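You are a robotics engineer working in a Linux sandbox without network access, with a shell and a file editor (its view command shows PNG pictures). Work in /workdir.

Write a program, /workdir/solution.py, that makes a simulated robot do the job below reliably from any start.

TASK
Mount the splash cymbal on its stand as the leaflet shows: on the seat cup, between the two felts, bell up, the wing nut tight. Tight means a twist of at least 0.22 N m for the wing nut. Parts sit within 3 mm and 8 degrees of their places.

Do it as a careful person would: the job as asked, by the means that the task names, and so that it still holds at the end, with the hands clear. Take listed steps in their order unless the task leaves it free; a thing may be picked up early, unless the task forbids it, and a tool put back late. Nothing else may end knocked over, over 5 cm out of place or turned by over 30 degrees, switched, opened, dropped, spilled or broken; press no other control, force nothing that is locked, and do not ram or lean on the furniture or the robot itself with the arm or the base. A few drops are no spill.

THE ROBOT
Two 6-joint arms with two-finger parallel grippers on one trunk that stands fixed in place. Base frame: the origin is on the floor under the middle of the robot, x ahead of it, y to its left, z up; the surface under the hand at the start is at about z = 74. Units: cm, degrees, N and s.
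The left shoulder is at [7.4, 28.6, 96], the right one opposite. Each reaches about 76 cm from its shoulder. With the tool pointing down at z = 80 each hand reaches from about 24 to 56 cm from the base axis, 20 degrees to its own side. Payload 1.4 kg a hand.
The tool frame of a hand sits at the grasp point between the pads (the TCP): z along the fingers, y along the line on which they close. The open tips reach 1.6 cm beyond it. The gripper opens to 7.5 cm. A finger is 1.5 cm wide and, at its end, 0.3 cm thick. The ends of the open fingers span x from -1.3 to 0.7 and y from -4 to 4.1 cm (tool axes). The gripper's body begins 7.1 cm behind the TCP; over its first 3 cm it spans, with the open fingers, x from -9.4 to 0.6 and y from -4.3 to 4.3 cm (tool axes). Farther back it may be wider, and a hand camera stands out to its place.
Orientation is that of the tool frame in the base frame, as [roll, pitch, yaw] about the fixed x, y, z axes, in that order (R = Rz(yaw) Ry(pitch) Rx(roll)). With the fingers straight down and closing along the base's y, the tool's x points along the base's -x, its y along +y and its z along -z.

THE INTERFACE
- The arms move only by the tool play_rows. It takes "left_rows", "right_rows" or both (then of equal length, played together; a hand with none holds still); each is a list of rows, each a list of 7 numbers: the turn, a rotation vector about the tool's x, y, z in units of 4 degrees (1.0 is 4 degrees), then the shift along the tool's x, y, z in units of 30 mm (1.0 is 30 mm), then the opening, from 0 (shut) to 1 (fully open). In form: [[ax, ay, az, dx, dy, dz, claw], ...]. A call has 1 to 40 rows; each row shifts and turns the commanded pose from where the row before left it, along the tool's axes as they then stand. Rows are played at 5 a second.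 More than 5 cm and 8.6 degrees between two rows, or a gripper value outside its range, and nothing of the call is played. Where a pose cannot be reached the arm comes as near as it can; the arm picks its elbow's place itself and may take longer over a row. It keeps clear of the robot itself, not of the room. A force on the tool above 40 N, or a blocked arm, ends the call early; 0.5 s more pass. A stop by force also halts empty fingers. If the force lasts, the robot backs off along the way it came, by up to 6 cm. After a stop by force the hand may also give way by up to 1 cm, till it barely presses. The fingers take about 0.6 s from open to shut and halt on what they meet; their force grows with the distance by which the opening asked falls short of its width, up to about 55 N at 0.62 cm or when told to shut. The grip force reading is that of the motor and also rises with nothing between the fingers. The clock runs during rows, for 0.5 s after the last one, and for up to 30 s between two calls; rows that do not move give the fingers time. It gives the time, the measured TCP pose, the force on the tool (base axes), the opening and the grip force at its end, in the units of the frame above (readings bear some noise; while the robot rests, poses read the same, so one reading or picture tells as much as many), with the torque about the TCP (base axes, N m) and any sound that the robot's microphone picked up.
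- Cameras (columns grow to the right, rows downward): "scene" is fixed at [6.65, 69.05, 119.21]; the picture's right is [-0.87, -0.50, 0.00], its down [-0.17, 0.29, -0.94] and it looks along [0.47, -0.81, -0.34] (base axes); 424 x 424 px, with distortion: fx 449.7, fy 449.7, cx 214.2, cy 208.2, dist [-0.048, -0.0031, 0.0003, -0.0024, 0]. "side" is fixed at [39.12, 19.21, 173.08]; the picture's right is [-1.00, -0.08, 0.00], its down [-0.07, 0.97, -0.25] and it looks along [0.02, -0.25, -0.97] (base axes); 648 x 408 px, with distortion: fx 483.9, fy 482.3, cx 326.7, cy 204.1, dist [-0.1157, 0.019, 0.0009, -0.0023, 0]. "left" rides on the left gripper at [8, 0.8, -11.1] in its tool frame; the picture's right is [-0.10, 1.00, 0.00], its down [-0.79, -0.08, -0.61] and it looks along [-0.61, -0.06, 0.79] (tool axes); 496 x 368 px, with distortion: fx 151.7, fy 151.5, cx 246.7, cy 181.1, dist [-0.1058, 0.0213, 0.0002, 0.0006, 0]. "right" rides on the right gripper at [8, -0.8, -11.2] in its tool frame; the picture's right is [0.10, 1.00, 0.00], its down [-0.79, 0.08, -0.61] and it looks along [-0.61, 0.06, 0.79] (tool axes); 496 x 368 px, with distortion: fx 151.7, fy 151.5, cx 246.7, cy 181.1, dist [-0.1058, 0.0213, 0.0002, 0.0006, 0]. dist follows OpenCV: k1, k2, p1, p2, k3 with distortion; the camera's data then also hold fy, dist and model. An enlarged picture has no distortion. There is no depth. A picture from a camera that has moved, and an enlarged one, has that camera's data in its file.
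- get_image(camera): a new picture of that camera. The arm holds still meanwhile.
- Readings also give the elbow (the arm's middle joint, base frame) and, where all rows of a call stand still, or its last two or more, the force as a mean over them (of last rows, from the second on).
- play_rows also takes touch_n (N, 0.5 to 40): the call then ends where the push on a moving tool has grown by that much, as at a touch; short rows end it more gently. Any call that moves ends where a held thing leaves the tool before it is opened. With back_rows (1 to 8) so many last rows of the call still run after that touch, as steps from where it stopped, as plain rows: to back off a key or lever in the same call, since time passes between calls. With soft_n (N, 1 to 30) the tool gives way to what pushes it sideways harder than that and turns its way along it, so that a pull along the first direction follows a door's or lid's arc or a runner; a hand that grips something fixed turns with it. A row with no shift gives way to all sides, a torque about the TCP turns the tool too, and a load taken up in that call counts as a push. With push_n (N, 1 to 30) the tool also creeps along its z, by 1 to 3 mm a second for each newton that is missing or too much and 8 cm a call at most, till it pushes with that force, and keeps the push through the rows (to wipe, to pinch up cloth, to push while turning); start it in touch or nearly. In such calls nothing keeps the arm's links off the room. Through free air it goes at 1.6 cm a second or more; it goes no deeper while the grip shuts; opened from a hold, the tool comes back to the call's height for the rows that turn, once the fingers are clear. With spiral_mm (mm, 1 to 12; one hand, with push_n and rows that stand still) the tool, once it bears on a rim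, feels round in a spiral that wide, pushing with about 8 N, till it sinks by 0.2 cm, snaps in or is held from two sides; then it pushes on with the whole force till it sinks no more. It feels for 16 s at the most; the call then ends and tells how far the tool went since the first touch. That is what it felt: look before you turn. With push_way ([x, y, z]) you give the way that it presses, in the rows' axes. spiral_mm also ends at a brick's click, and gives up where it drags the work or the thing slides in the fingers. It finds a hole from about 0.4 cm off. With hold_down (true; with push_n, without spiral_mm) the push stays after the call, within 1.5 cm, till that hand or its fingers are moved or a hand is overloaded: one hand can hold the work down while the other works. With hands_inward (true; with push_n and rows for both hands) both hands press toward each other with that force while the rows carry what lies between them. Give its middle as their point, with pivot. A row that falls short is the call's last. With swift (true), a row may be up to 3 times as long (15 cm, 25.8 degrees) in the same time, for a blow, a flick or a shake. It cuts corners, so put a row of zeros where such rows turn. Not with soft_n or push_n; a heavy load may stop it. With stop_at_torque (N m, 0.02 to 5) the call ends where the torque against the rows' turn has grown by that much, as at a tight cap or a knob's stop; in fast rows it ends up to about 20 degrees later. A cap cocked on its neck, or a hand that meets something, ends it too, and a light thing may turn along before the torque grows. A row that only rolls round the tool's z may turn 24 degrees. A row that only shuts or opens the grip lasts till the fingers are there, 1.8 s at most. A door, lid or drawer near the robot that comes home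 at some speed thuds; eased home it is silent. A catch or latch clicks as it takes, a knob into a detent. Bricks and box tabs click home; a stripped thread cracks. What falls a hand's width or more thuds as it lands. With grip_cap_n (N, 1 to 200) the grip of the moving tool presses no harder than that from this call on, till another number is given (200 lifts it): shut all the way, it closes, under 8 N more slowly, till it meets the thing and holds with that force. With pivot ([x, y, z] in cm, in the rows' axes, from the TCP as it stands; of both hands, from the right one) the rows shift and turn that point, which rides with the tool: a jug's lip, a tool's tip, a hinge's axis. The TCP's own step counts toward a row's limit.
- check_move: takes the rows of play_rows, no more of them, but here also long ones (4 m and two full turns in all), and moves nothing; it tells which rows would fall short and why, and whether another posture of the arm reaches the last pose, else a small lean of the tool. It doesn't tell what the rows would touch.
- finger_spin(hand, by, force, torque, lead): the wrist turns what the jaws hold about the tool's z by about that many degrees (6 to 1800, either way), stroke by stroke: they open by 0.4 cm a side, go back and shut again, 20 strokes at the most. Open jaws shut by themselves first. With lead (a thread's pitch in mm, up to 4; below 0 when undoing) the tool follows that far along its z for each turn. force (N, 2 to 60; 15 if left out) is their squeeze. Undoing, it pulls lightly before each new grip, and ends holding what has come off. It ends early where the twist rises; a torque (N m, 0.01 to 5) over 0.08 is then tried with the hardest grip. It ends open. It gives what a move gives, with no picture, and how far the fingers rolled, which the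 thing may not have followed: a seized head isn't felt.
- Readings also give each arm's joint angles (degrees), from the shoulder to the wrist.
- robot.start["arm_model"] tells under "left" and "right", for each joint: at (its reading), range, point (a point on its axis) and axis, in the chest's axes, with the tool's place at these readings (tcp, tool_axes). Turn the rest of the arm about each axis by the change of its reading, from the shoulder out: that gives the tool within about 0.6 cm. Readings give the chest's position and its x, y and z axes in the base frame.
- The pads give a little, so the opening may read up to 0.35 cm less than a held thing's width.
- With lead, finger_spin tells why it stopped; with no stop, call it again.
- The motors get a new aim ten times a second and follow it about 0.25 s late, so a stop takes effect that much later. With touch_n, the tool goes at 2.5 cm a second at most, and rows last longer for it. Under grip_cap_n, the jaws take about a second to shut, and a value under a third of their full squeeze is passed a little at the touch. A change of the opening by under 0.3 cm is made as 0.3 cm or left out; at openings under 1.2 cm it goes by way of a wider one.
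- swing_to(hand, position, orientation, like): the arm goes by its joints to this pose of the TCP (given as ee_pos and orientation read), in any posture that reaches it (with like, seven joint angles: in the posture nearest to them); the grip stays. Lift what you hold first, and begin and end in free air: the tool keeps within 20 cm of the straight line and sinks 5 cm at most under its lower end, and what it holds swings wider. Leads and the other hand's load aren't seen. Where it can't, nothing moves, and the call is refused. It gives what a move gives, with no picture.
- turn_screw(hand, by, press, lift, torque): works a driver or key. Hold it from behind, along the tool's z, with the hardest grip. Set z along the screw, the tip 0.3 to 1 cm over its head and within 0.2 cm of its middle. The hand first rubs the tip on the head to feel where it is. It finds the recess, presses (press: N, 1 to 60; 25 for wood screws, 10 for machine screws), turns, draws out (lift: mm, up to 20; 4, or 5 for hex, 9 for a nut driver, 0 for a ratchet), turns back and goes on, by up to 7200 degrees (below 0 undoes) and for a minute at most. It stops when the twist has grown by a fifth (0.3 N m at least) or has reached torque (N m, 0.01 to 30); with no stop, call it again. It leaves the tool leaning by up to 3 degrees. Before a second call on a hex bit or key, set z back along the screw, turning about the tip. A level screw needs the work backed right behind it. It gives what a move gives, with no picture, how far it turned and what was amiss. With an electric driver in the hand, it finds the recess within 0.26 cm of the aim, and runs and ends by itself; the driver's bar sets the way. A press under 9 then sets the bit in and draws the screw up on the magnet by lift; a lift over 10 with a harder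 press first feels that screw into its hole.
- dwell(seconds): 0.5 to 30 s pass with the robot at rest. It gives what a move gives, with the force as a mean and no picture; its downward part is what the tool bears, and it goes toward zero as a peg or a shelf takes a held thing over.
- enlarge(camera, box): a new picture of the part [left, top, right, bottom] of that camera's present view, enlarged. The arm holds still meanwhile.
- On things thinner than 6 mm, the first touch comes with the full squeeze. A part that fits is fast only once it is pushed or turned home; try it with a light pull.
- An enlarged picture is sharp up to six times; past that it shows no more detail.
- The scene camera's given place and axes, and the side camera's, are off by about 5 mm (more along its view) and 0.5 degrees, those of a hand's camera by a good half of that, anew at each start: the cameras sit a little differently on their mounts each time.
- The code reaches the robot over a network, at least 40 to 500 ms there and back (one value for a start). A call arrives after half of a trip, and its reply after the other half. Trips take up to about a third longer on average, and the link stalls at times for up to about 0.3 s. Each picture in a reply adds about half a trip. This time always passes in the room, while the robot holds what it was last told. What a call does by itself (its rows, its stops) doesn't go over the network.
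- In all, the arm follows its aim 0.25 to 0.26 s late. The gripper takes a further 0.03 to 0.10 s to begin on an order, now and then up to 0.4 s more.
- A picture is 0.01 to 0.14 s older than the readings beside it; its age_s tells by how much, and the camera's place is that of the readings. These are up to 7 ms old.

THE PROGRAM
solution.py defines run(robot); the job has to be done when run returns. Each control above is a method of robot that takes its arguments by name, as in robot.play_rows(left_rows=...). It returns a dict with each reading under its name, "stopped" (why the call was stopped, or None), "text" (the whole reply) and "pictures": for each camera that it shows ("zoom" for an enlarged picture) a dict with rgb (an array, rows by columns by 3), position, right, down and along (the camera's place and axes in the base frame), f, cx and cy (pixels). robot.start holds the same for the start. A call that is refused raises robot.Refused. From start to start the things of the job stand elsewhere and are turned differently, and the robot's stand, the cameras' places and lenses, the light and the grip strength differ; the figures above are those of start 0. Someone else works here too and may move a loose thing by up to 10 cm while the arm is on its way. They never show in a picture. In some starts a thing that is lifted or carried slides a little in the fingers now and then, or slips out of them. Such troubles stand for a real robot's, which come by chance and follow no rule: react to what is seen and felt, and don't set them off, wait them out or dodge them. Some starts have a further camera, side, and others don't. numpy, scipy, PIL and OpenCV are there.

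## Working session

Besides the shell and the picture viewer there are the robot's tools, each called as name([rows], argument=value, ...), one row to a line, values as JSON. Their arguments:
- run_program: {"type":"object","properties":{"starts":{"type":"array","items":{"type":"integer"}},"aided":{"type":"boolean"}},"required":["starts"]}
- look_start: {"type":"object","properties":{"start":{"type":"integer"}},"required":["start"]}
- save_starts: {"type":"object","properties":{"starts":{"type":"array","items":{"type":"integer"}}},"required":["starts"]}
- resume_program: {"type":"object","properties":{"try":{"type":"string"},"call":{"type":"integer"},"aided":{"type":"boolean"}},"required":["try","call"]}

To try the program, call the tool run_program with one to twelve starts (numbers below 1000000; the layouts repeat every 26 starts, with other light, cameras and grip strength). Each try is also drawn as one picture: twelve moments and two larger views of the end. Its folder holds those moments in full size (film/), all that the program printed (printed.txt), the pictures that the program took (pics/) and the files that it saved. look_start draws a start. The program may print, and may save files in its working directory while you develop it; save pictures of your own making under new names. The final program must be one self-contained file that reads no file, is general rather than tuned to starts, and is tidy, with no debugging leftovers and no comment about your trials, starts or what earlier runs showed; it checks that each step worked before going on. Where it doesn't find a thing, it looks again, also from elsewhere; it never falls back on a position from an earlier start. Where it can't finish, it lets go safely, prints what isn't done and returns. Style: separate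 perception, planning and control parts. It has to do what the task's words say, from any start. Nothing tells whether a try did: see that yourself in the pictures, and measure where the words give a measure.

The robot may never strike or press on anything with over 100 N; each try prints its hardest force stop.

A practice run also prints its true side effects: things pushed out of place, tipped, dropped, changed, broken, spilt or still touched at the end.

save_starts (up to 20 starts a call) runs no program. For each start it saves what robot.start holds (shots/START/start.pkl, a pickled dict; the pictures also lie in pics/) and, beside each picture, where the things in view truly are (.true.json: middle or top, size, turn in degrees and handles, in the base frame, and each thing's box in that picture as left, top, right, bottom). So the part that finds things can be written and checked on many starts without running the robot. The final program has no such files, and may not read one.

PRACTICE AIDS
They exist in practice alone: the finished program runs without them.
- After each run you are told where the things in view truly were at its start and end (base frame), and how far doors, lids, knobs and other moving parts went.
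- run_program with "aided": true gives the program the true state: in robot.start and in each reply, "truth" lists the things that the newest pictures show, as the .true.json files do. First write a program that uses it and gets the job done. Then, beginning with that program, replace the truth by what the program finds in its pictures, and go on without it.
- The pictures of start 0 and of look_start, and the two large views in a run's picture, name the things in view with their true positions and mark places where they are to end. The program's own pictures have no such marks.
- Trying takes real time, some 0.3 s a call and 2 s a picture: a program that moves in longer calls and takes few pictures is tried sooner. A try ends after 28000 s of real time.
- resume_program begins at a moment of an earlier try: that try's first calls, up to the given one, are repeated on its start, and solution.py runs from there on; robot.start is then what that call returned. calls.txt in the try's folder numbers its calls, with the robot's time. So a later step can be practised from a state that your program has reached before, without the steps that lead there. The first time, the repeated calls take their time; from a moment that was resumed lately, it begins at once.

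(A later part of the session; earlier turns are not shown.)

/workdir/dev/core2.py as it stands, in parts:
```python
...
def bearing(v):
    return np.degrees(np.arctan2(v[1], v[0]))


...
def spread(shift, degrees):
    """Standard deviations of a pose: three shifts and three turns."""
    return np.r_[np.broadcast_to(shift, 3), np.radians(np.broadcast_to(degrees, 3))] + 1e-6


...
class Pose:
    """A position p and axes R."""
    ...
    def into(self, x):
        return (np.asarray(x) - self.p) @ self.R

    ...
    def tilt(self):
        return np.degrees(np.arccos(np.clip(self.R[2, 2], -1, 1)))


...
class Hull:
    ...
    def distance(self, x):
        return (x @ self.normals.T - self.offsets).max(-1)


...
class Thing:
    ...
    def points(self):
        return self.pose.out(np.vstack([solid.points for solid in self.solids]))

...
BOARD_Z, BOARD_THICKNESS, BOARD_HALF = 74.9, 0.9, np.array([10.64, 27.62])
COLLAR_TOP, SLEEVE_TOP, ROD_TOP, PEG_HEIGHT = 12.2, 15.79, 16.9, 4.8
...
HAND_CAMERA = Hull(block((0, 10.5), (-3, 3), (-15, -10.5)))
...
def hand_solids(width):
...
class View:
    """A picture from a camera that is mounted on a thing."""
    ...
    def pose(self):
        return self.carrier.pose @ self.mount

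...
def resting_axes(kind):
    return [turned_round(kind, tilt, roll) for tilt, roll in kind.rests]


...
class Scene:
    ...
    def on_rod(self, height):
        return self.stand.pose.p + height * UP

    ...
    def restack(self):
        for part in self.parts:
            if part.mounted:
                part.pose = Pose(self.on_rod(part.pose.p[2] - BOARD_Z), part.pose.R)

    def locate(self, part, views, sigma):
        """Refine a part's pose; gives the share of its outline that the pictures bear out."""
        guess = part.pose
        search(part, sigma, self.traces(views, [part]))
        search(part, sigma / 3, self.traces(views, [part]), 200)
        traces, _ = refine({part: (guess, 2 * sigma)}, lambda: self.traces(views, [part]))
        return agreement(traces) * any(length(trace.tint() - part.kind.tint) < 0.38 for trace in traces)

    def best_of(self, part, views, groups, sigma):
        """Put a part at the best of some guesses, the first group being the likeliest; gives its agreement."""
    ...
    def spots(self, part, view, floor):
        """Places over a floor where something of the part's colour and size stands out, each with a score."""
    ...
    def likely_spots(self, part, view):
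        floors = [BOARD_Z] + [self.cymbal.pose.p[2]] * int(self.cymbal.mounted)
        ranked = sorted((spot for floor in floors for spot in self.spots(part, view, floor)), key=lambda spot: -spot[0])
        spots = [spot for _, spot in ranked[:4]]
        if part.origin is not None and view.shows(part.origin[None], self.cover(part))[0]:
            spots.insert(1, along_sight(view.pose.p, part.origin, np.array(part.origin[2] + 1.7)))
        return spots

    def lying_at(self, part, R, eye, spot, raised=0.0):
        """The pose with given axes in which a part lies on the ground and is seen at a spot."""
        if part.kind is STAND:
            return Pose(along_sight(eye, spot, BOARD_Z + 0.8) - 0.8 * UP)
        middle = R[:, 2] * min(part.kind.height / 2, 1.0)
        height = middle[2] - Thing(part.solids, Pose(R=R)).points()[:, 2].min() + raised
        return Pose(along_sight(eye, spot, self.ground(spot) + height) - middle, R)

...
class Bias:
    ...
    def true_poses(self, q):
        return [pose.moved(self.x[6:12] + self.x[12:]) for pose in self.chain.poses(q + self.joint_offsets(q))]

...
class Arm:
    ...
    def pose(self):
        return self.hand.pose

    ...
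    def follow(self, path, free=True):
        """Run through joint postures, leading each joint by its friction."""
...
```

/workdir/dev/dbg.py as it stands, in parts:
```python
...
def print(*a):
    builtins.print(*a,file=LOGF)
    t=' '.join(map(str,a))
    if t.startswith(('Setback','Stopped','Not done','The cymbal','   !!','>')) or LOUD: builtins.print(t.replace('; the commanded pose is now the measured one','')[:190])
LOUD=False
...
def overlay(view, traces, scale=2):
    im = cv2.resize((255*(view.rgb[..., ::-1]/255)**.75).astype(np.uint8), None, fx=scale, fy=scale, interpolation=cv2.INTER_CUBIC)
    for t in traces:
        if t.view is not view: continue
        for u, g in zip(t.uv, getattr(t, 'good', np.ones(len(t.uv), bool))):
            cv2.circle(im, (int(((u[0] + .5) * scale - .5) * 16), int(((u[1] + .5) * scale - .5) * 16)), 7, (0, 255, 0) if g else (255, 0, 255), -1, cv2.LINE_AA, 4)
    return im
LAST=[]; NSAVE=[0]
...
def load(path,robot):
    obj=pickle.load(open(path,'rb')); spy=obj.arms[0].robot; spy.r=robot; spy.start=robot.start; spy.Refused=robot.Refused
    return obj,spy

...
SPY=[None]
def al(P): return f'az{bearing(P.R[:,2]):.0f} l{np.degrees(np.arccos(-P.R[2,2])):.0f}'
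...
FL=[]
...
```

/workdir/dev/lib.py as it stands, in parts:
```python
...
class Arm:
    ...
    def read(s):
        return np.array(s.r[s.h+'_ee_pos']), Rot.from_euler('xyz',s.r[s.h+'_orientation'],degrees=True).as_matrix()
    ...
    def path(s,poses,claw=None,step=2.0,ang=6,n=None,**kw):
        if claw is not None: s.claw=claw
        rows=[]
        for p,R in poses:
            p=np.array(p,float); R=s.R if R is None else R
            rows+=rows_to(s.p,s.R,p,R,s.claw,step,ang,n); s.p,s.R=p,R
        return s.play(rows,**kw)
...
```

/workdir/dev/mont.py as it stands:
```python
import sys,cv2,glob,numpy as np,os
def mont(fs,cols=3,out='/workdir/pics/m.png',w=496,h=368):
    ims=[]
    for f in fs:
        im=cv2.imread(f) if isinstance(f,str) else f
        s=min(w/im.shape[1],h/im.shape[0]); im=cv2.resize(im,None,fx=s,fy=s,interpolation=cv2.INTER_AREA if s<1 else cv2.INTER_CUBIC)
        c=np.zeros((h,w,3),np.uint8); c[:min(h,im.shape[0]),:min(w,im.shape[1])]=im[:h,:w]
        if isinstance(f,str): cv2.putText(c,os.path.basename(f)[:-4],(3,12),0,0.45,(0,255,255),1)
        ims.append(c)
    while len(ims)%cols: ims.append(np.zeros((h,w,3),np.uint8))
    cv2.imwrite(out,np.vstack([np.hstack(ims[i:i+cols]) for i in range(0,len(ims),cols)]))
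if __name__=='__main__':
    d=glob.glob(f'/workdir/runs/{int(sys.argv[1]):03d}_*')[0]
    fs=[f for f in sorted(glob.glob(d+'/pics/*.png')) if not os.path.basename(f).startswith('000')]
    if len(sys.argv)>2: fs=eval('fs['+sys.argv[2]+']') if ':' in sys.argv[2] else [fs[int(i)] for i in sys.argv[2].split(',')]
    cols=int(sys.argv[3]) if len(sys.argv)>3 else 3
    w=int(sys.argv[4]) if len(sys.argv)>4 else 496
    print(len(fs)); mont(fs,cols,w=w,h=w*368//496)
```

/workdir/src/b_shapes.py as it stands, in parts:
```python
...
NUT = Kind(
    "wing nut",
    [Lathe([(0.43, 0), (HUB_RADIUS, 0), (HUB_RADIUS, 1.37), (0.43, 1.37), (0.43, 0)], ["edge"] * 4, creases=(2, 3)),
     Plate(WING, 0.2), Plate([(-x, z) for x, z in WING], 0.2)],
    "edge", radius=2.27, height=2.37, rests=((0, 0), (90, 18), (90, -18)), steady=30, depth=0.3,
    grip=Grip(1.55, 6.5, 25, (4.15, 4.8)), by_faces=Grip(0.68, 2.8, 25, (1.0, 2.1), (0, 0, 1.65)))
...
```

View /workdir/runs/031_start1/film.png

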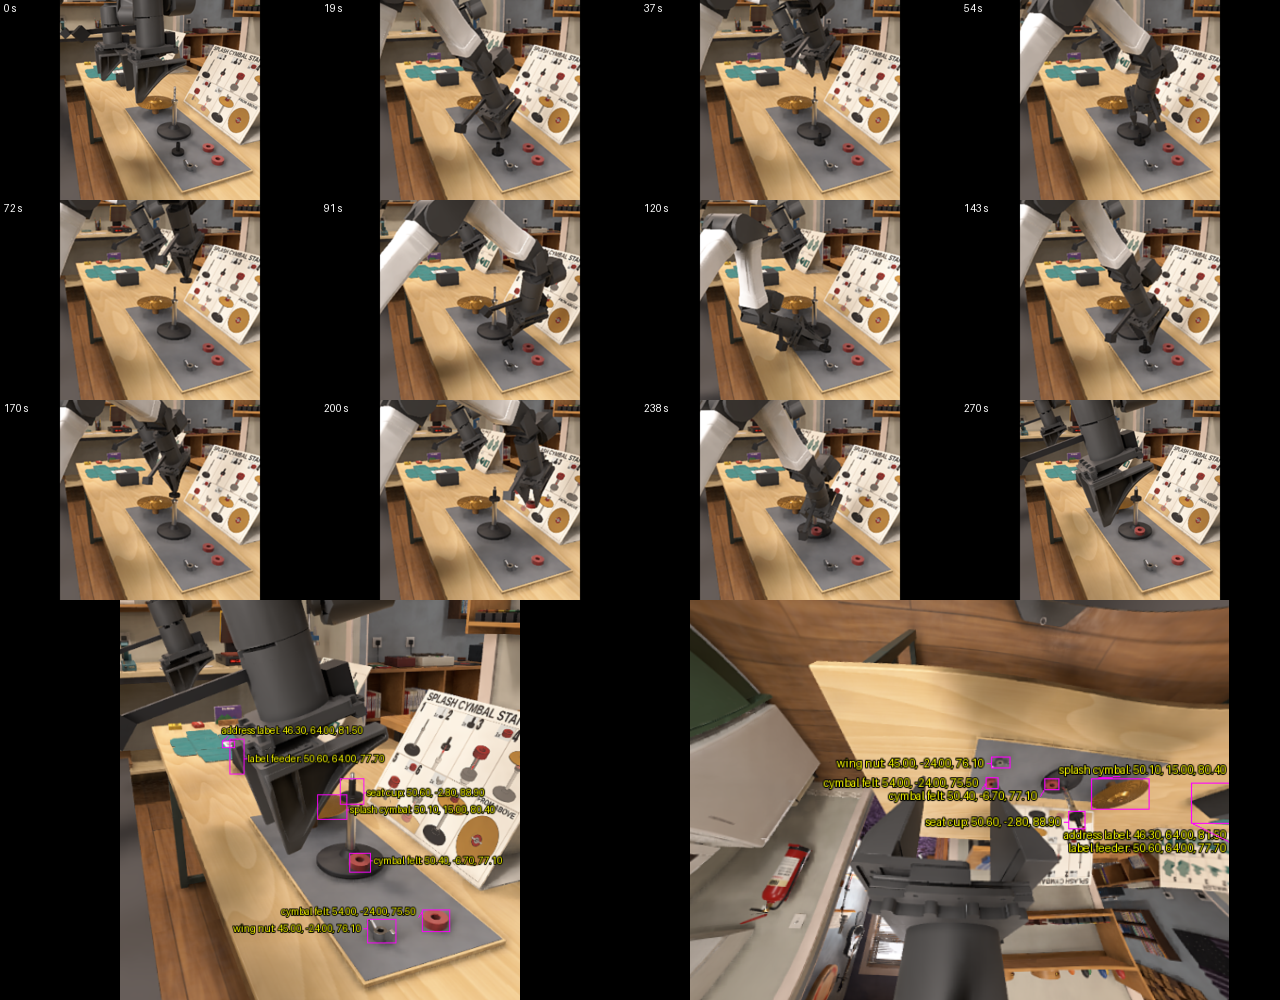

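```bash
cd /workdir; ls runs/031_start1/film; python3 - <<'EOF'
import cv2,glob,numpy as np
fs=sorted(glob.glob('/workdir/runs/031_start1/film/*'))
ims=[cv2.imread(f) for f in fs]; print([i.shape for i in ims])
a=[cv2.resize(ims[i],None,fx=1.6,fy=1.6,interpolation=cv2.INTER_CUBIC) for i in (5,6,10)]
cv2.imwrite('/workdir/pics/m.png',(255*(np.hstack(a)/255.)**.7).astype(np.uint8))
EOF
```

```text
00_0s.png
01_19s.png
02_37s.png
03_54s.png
04_72s.png
05_91s.png
06_120s.png
07_143s.png
08_170s.png
09_200s.png
10_238s.png
11_270s.png
[(400, 640, 3), (400, 640, 3), (400, 640, 3), (400, 640, 3), (400, 640, 3), (400, 640, 3), (400, 640, 3), (400, 640, 3), (400, 640, 3), (400, 640, 3), (400, 640, 3), (400, 640, 3)]
```

View /workdir/pics/m.png

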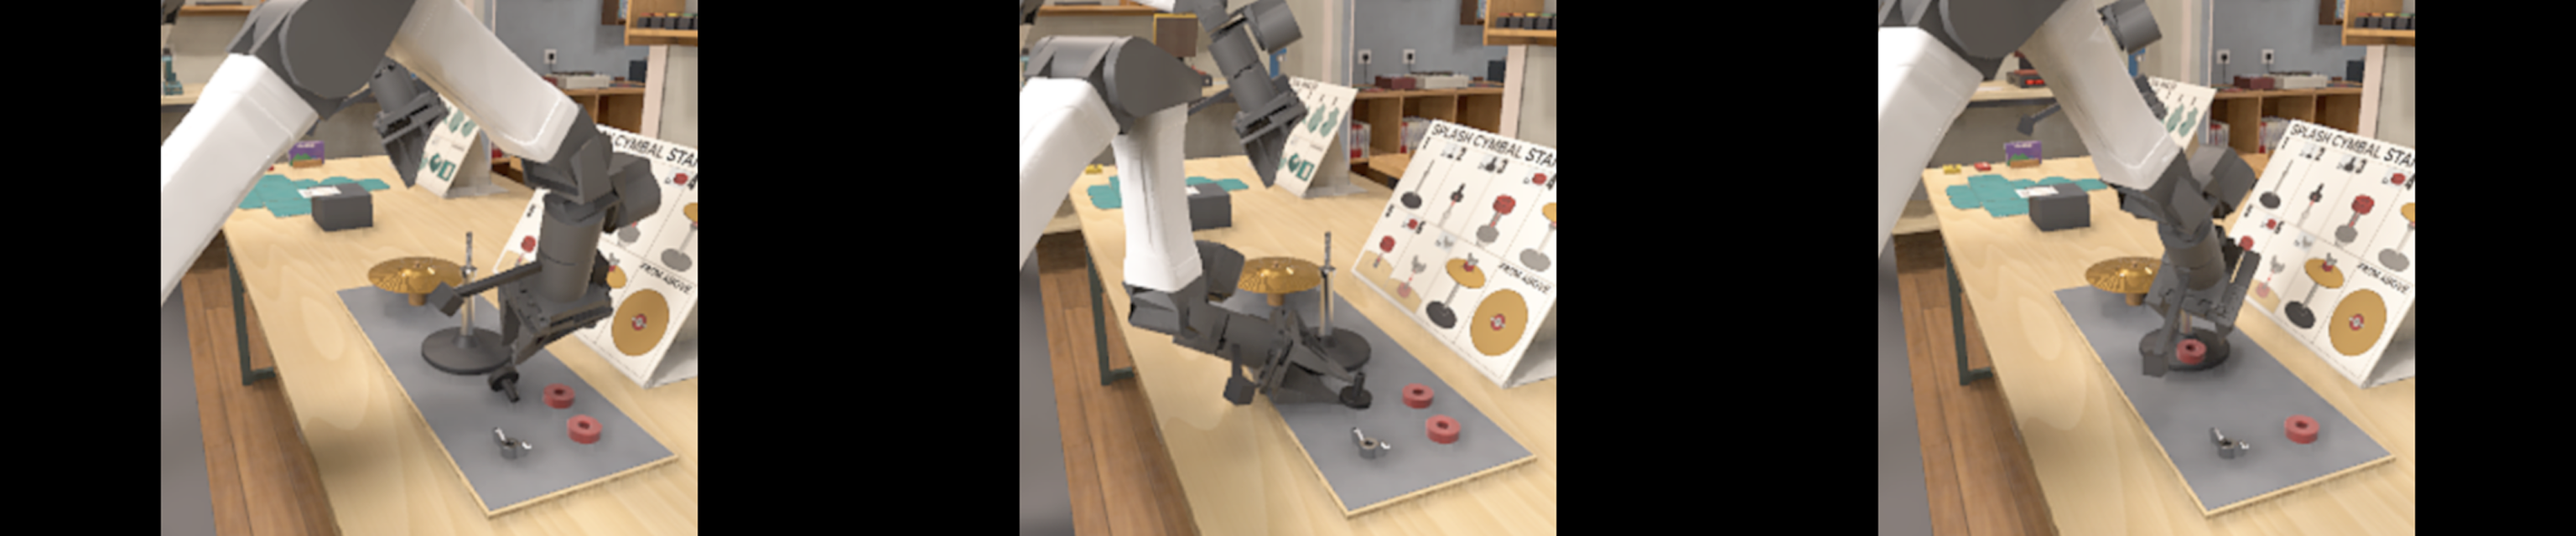

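```bash
cd /workdir; cat > dev/t_hit.py <<'EOF'
import sys,pickle,glob; sys.path.insert(0,'/workdir/dev')
exec(open('/workdir/dev/core2.py').read()); import os; os.chdir('/tmp'); exec(open('/workdir/dev/dbg.py').read()); LOUD=True
d='/workdir/runs/031_start1/'; job=pickle.load(open(glob.glob(d+'state_196*')[0],'rb')); FL=pickle.load(open(d+'follow.pkl','rb'))
a=job.arms[0]; sc=job.scene; sc.stand.pose=Pose([50.54,-3.11,BOARD_Z]); sc.restack(); pts=np.vstack([sc.stand.points(),sc.parts[0].points()])
S=hand_solids(6)+[HAND_CAMERA]
for f in FL:
    if 172<f['n']<188 and f['side']=='right':
        P=a.bias.true_poses(f['q'])[0]; G=a.bias.true_poses(f['path'][-1])[0]; x=P.into(pts); D=np.array([s.distance(x) for s in S]); i,j=np.unravel_index(D.argmin(),D.shape)
        print(f['n'],P.p,al(P),'goal',G.p,'F',f['F'],'T',f['T'],'near',i,f'{D.min():.2f}',x[j],pts[j],'rodtop',P.into(sc.on_rod(ROD_TOP)))
EOF
python3 dev/t_hit.py
```

```text
174 [49.03 -8.43 82.01] az48 l41 goal [49.05 -8.24 82.01] F [-0.7, -0.3, -0.1] T [0.01, 0.02, -0.03] near 3 1.31 [-5.7   3.65 -2.53] [49.16 -4.4  88.01] rodtop [-9.57  4.17 -4.17]
177 [49.22 -7.95 80.47] az49 l41 goal [48.78 -7.74 79.27] F [-5.2, -5.2, 5.6] T [0.69, -0.48, 0.08] near 3 0.94 [-6.45  3.5  -3.95] [49.16 -4.4  88.01] rodtop [-10.34   3.96  -5.57]
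178 [49.44 -7.78 80.46] az49 l42 goal [48.79 -7.75 79.27] F [-5.8, -5.8, 6.6] T [0.83, -0.58, 0.15] near 3 0.73 [-5.72  3.41 -3.42] [49.16 -4.4  87.14] rodtop [-10.19   3.95  -5.67]
179 [49.6  -7.58 80.46] az49 l42 goal [48.79 -7.76 79.27] F [-5.4, -6.4, 7.2] T [0.93, -0.57, 0.11] near 3 0.52 [-5.55  3.36 -3.56] [49.16 -4.4  87.14] rodtop [-10.04   3.9   -5.78]
180 [49.56 -7.52 80.46] az49 l42 goal [48.79 -7.76 79.27] F [-4.7, -6.7, 7.5] T [1.03, -0.61, 0.18] near 3 0.53 [-5.56  3.32 -3.54] [49.16 -4.4  87.14] rodtop [-10.04   3.89  -5.75]
181 [49.98 -7.18 80.41] az49 l43 goal [48.7  -7.67 78.08] F [-6.8, -9.6, 14.2] T [1.23, -0.6, 0.21] near 3 0.17 [-5.31  3.31 -3.81] [49.16 -4.4  87.14] rodtop [-9.85  3.83 -5.9 ]
182 [49.9  -7.24 80.3 ] az49 l44 goal [48.7  -7.67 78.08] F [-7.6, -10.0, 14.9] T [1.3, -0.65, 0.26] near 3 0.29 [-5.46  3.33 -3.79] [49.16 -4.4  87.14] rodtop [-10.01   3.87  -5.88]
183 [49.98 -7.14 80.25] az49 l44 goal [48.71 -7.68 78.08] F [-10.7, -12.0, 18.4] T [1.48, -0.83, 0.33] near 3 0.18 [-5.41  3.35 -3.9 ] [49.16 -4.4  87.14] rodtop [-9.96  3.92 -5.96]
184 [50.02 -7.1  80.24] az49 l44 goal [48.71 -7.68 78.08] F [-10.0, -12.2, 19.4] T [1.63, -0.78, 0.36] near 3 0.14 [-5.38  3.33 -3.94] [49.16 -4.4  87.14] rodtop [-9.94  3.88 -5.99]
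187 [46.37 -9.7  77.18] az49 l35 goal [49.2  -9.16 81.73] F [2.1, 1.0, -0.6] T [0.03, 0.0, -0.03] near 2 0.54 [-0.53  3.53  2.19] [45.26 -5.83 76.05] rodtop [-14.18   3.82  -7.66]
```

```bash
cd /workdir; cat > dev/lib2.py <<'EOF'
import sys,pickle,glob,json,time,os; sys.path.insert(0,'/workdir/dev')
from PIL import Image
exec(open('/workdir/dev/core2.py').read()); os.chdir('/tmp'); exec(open('/workdir/dev/dbg.py').read()); LOUD=True
def pic(f):
    d=json.load(open(f[:-4]+'.json')); d['rgb']=np.array(Image.open(f).convert('RGB')); return d
class Z: n=0; truth={}
SPY[0]=Z()
EOF
cat > dev/t_sp.py <<'EOF'
exec(open('/workdir/dev/lib2.py').read())
d='/workdir/runs/031_start7/'; job=pickle.load(open(glob.glob(d+'state_517*')[0],'rb')); sc=job.scene; a=job.arms[0]; n=sc.parts[4]; n.known=False
fs=sorted(glob.glob(d+'pics/*.png')); print([os.path.basename(f) for f in fs[-8:]])
w=View(pic([f for f in fs if 'right' in f][-1]),a.hand,a.mount); print(w.pose.p)
for fl in (BOARD_Z,sc.cymbal.pose.p[2]): print(sorted([(round(float(s),3),*x.round(1)) for s,x in sc.spots(n,w,fl)])[::-1][:8])
from mont import mont; mont(fs[-6:],3,w=620,h=460)
EOF
python3 dev/t_sp.py
```

```text
['558_right.png', '559_zoom.png', '563_right.png', '564_zoom.png', '565_zoom.png', '566_zoom.png', '567_zoom.png', '568_zoom.png']
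[ 40.34 -17.08  88.49]
[(0.146, np.float64(48.8), np.float64(-6.5), np.float64(76.6)), (0.054, np.float64(44.2), np.float64(16.5), np.float64(76.6)), (0.035, np.float64(50.4), np.float64(4.8), np.float64(76.6)), (
[]
```

View /workdir/pics/m.png

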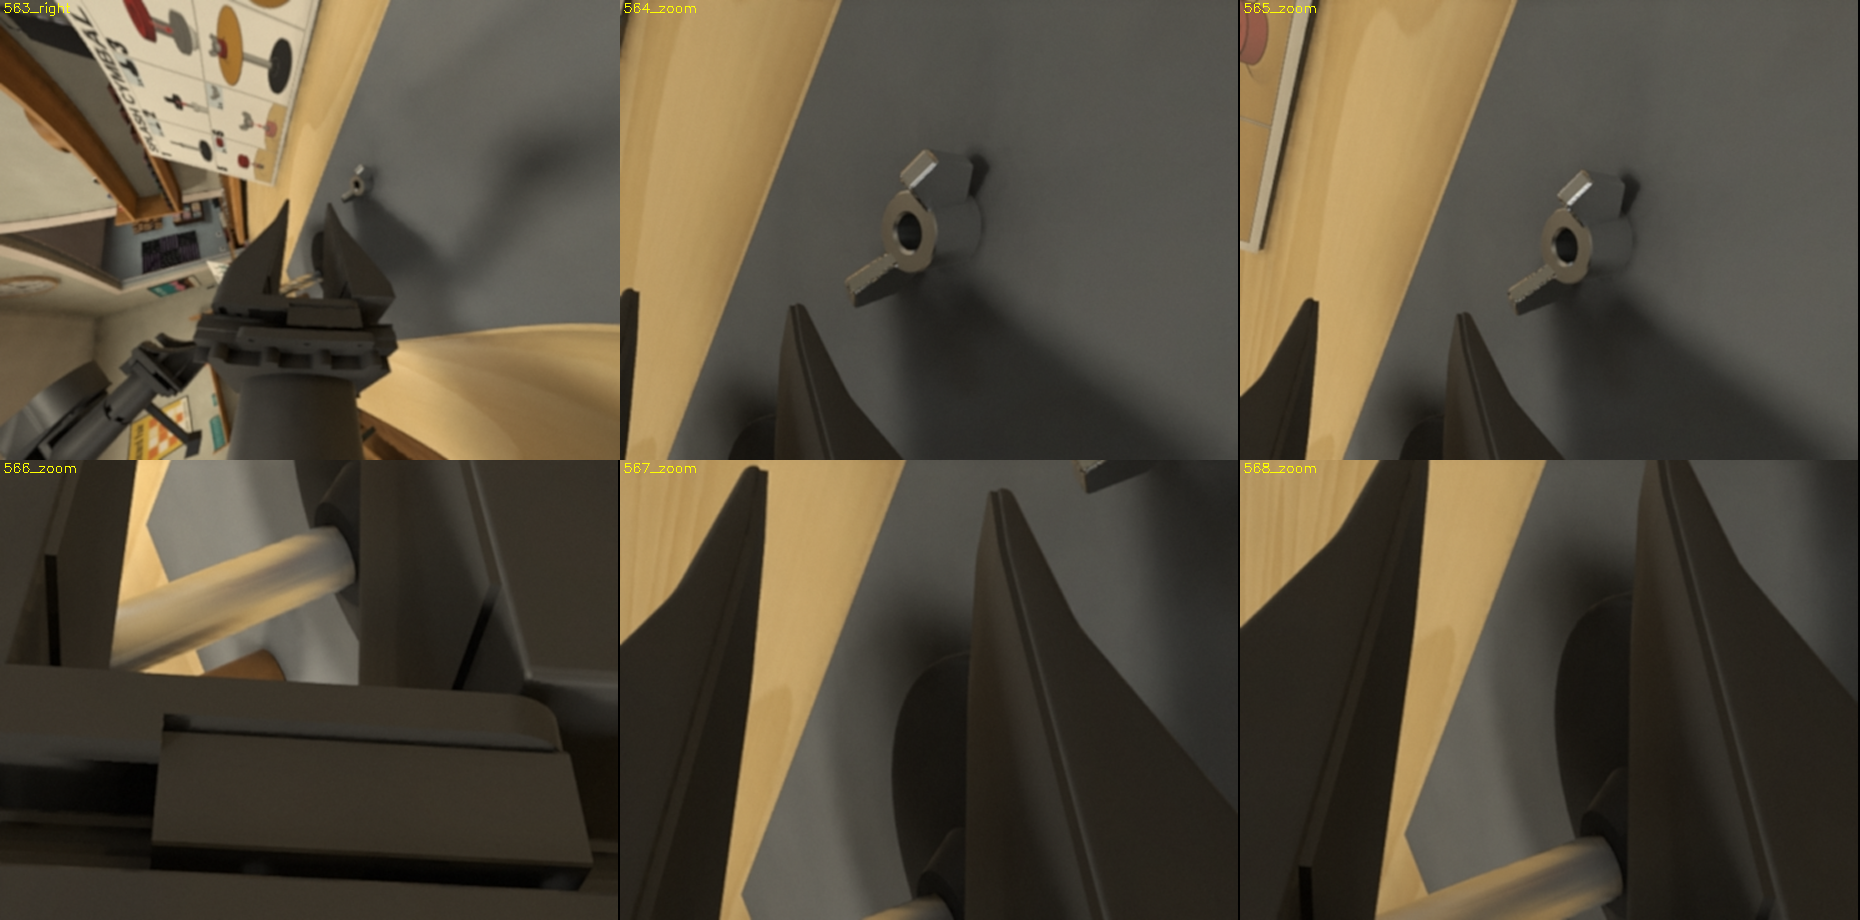

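```bash
cd /workdir; cat > dev/t_sp.py <<'EOF'
exec(open('/workdir/dev/lib2.py').read())
d='/workdir/runs/031_start7/'; job=pickle.load(open(glob.glob(d+'state_517*')[0],'rb')); sc=job.scene; a=job.arms[0]; n=sc.parts[4]; n.known=False
w=View(pic(d+'pics/563_right.png'),a.hand,a.mount); v=View(pic(d+'pics/564_zoom.png'),a.hand,a.mount); spot=sc.likely_spots(n,w)[0]; eye=w.pose.p; ims=[]
for rep in range(3):
  for g in resting_axes(NUT):
    t=time.time(); s=sc.best_of(n,[v],[[sc.lying_at(n,R,eye,spot) for R in g]],spread([.54,.54,.03],[1,1,7])); print(f'{s:.2f}',n.middle,n.pose.tilt(),bearing(n.pose.R[:,0]),time.time()-t)
    if rep==0: sc.locate(n,[v],spread(.05,1)); ims.append(overlay(v,LAST)[150:600,250:750])
cv2.imwrite('/workdir/pics/m.png',np.hstack(ims))
EOF
python3 dev/t_sp.py
```

```text
0.67 [49.31 -6.19 76.08] 0.6812524744040351 91.84583201364536 0.22672057151794434
0.25 [49.78 -5.2  75.79] 90.57101242844404 -122.34237670744147 0.3221406936645508
0.15 [50.45 -6.43 75.79] 89.93008043078608 100.21700296928717 0.30661535263061523
0.66 [49.31 -6.19 76.08] 0.9560918623980029 91.78978802930341 0.21909070014953613
0.24 [49.8  -5.17 75.77] 90.65827811188919 -122.21460995051652 0.31045103073120117
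0.16 [50.44 -6.44 75.8 ] 90.51032591138419 100.5176470208872 0.31704068183898926
0.67 [49.31 -6.16 76.05] 1.93431401373486 91.33115786212676 0.2232809066772461
0.21 [49.47 -4.91 75.81] 89.6669500900126 -134.16510294487733 0.32370543479919434
0.15 [50.2  -5.65 75.79] 90.7241449718219 64.6916655915677 0.31927490234375
```

View /workdir/pics/m.png

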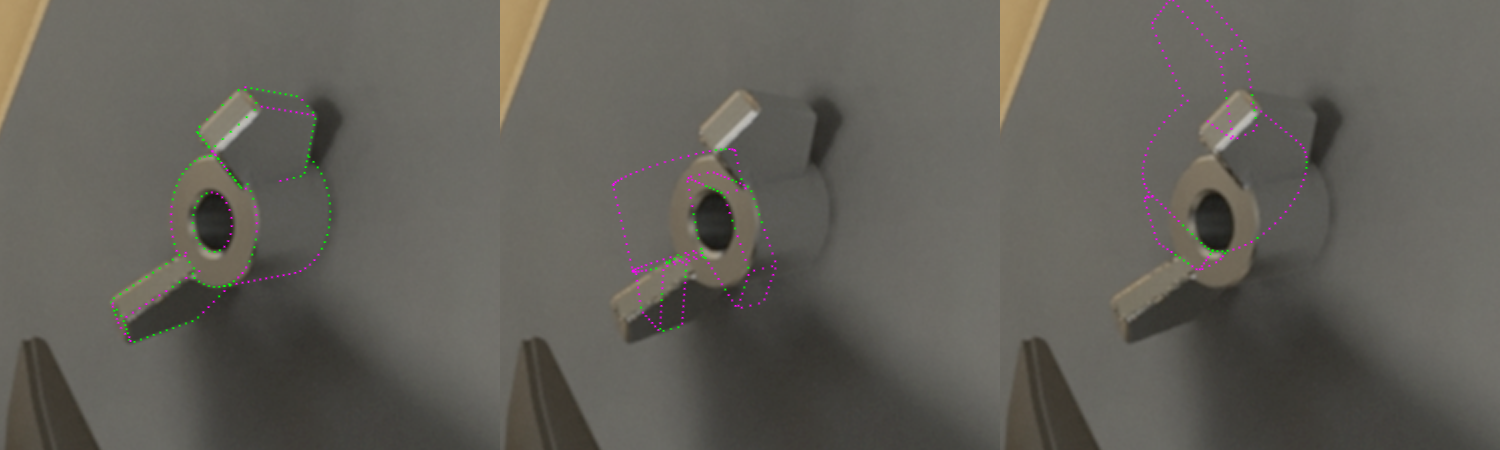

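```bash
cd /workdir; cat > dev/t_miss2.py <<'EOF'
import pickle,glob,numpy as np
np.set_printoptions(precision=2,suppress=True,linewidth=170)
M=[]
for f in glob.glob('/workdir/runs/0[23][0-9]_*/follow.pkl'):
    if int(f.split('/')[3][:3])<28: continue
    for r in pickle.load(open(f,'rb')):
        if not r['free']: continue
        e=r['J']@(r['path'][-1]-r['q']); d=np.linalg.norm((r['J']@(r['path'][-1]-r['q0']))[:3])
        M.append((np.linalg.norm(e[:3]),d,np.linalg.norm(r['F']),f.split('/')[3],r['n']))
A=np.array([m[:3] for m in M])
for lo,hi in((0,1),(1,5),(5,100)):
    s=(A[:,1]>=lo)&(A[:,1]<hi); print(lo,hi,s.sum(),np.percentile(A[s,0],[50,90,99,99.8,100]),np.percentile(A[s,2],[50,90,99,99.8,100]))
for m in sorted(M)[::-1][:40]:
    if m[1]<5: print(np.array(m[:3]),m[3:])
EOF
python3 dev/t_miss2.py
```

```text
0 1 1219 [0.16 0.33 0.54 0.65 0.78] [1.77 3.05 4.7  5.53 6.16]
1 5 666 [0.16 0.4  1.49 2.67 5.29] [ 1.44  2.62  9.69 22.8  25.  ]
5 100 906 [0.24 0.46 0.71 1.02 2.77] [1.63 2.79 3.97 5.18 5.63]
[5.29 2.8  2.4 ] ('031_start1', 187)
[ 2.71  2.54 18.44] ('031_start1', 181)
[ 2.6   2.58 25.  ] ('031_start1', 184)
[ 2.57  2.57 24.43] ('031_start1', 183)
[ 2.56  2.7  19.49] ('031_start1', 182)
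[1.54 3.51 2.86] ('028_start27', 181)
[1.54 3.51 2.35] ('028_start37', 178)
[ 1.46  1.36 11.04] ('031_start1', 179)
[ 1.43  1.46 11.1 ] ('031_start1', 180)
[1.36 4.03 2.25] ('031_start7', 209)
[ 1.35  1.28 10.53] ('031_start1', 178)
[1.29 3.55 1.09] ('029_start35', 211)
[1.28 2.82 9.24] ('031_start1', 177)
[1.1  1.46 1.63] ('028_start37', 179)
[1.03 3.43 2.08] ('028_start26', 175)
[0.98 3.43 2.06] ('029_start0', 157)
[0.97 1.31 3.33] ('031_start7', 204)
[0.91 1.44 2.2 ] ('028_start27', 182)
[0.9  3.43 2.92] ('029_start36', 161)
[0.9  3.41 1.42] ('028_start30', 188)
[0.84 3.41 2.28] ('029_start28', 176)
[0.83 1.73 1.65] ('029_start35', 212)
[0.78 3.4  1.85] ('031_start3', 339)
[0.78 0.97 3.94] ('031_start7', 205)
[0.75 3.38 1.8 ] ('028_start35', 175)
[0.75 3.43 2.71] ('031_start7', 299)
[0.73 3.38 1.81] ('031_start5', 269)
[0.72 0.78 5.06] ('031_start7', 206)
[0.71 3.41 2.6 ] ('028_start33', 148)
```

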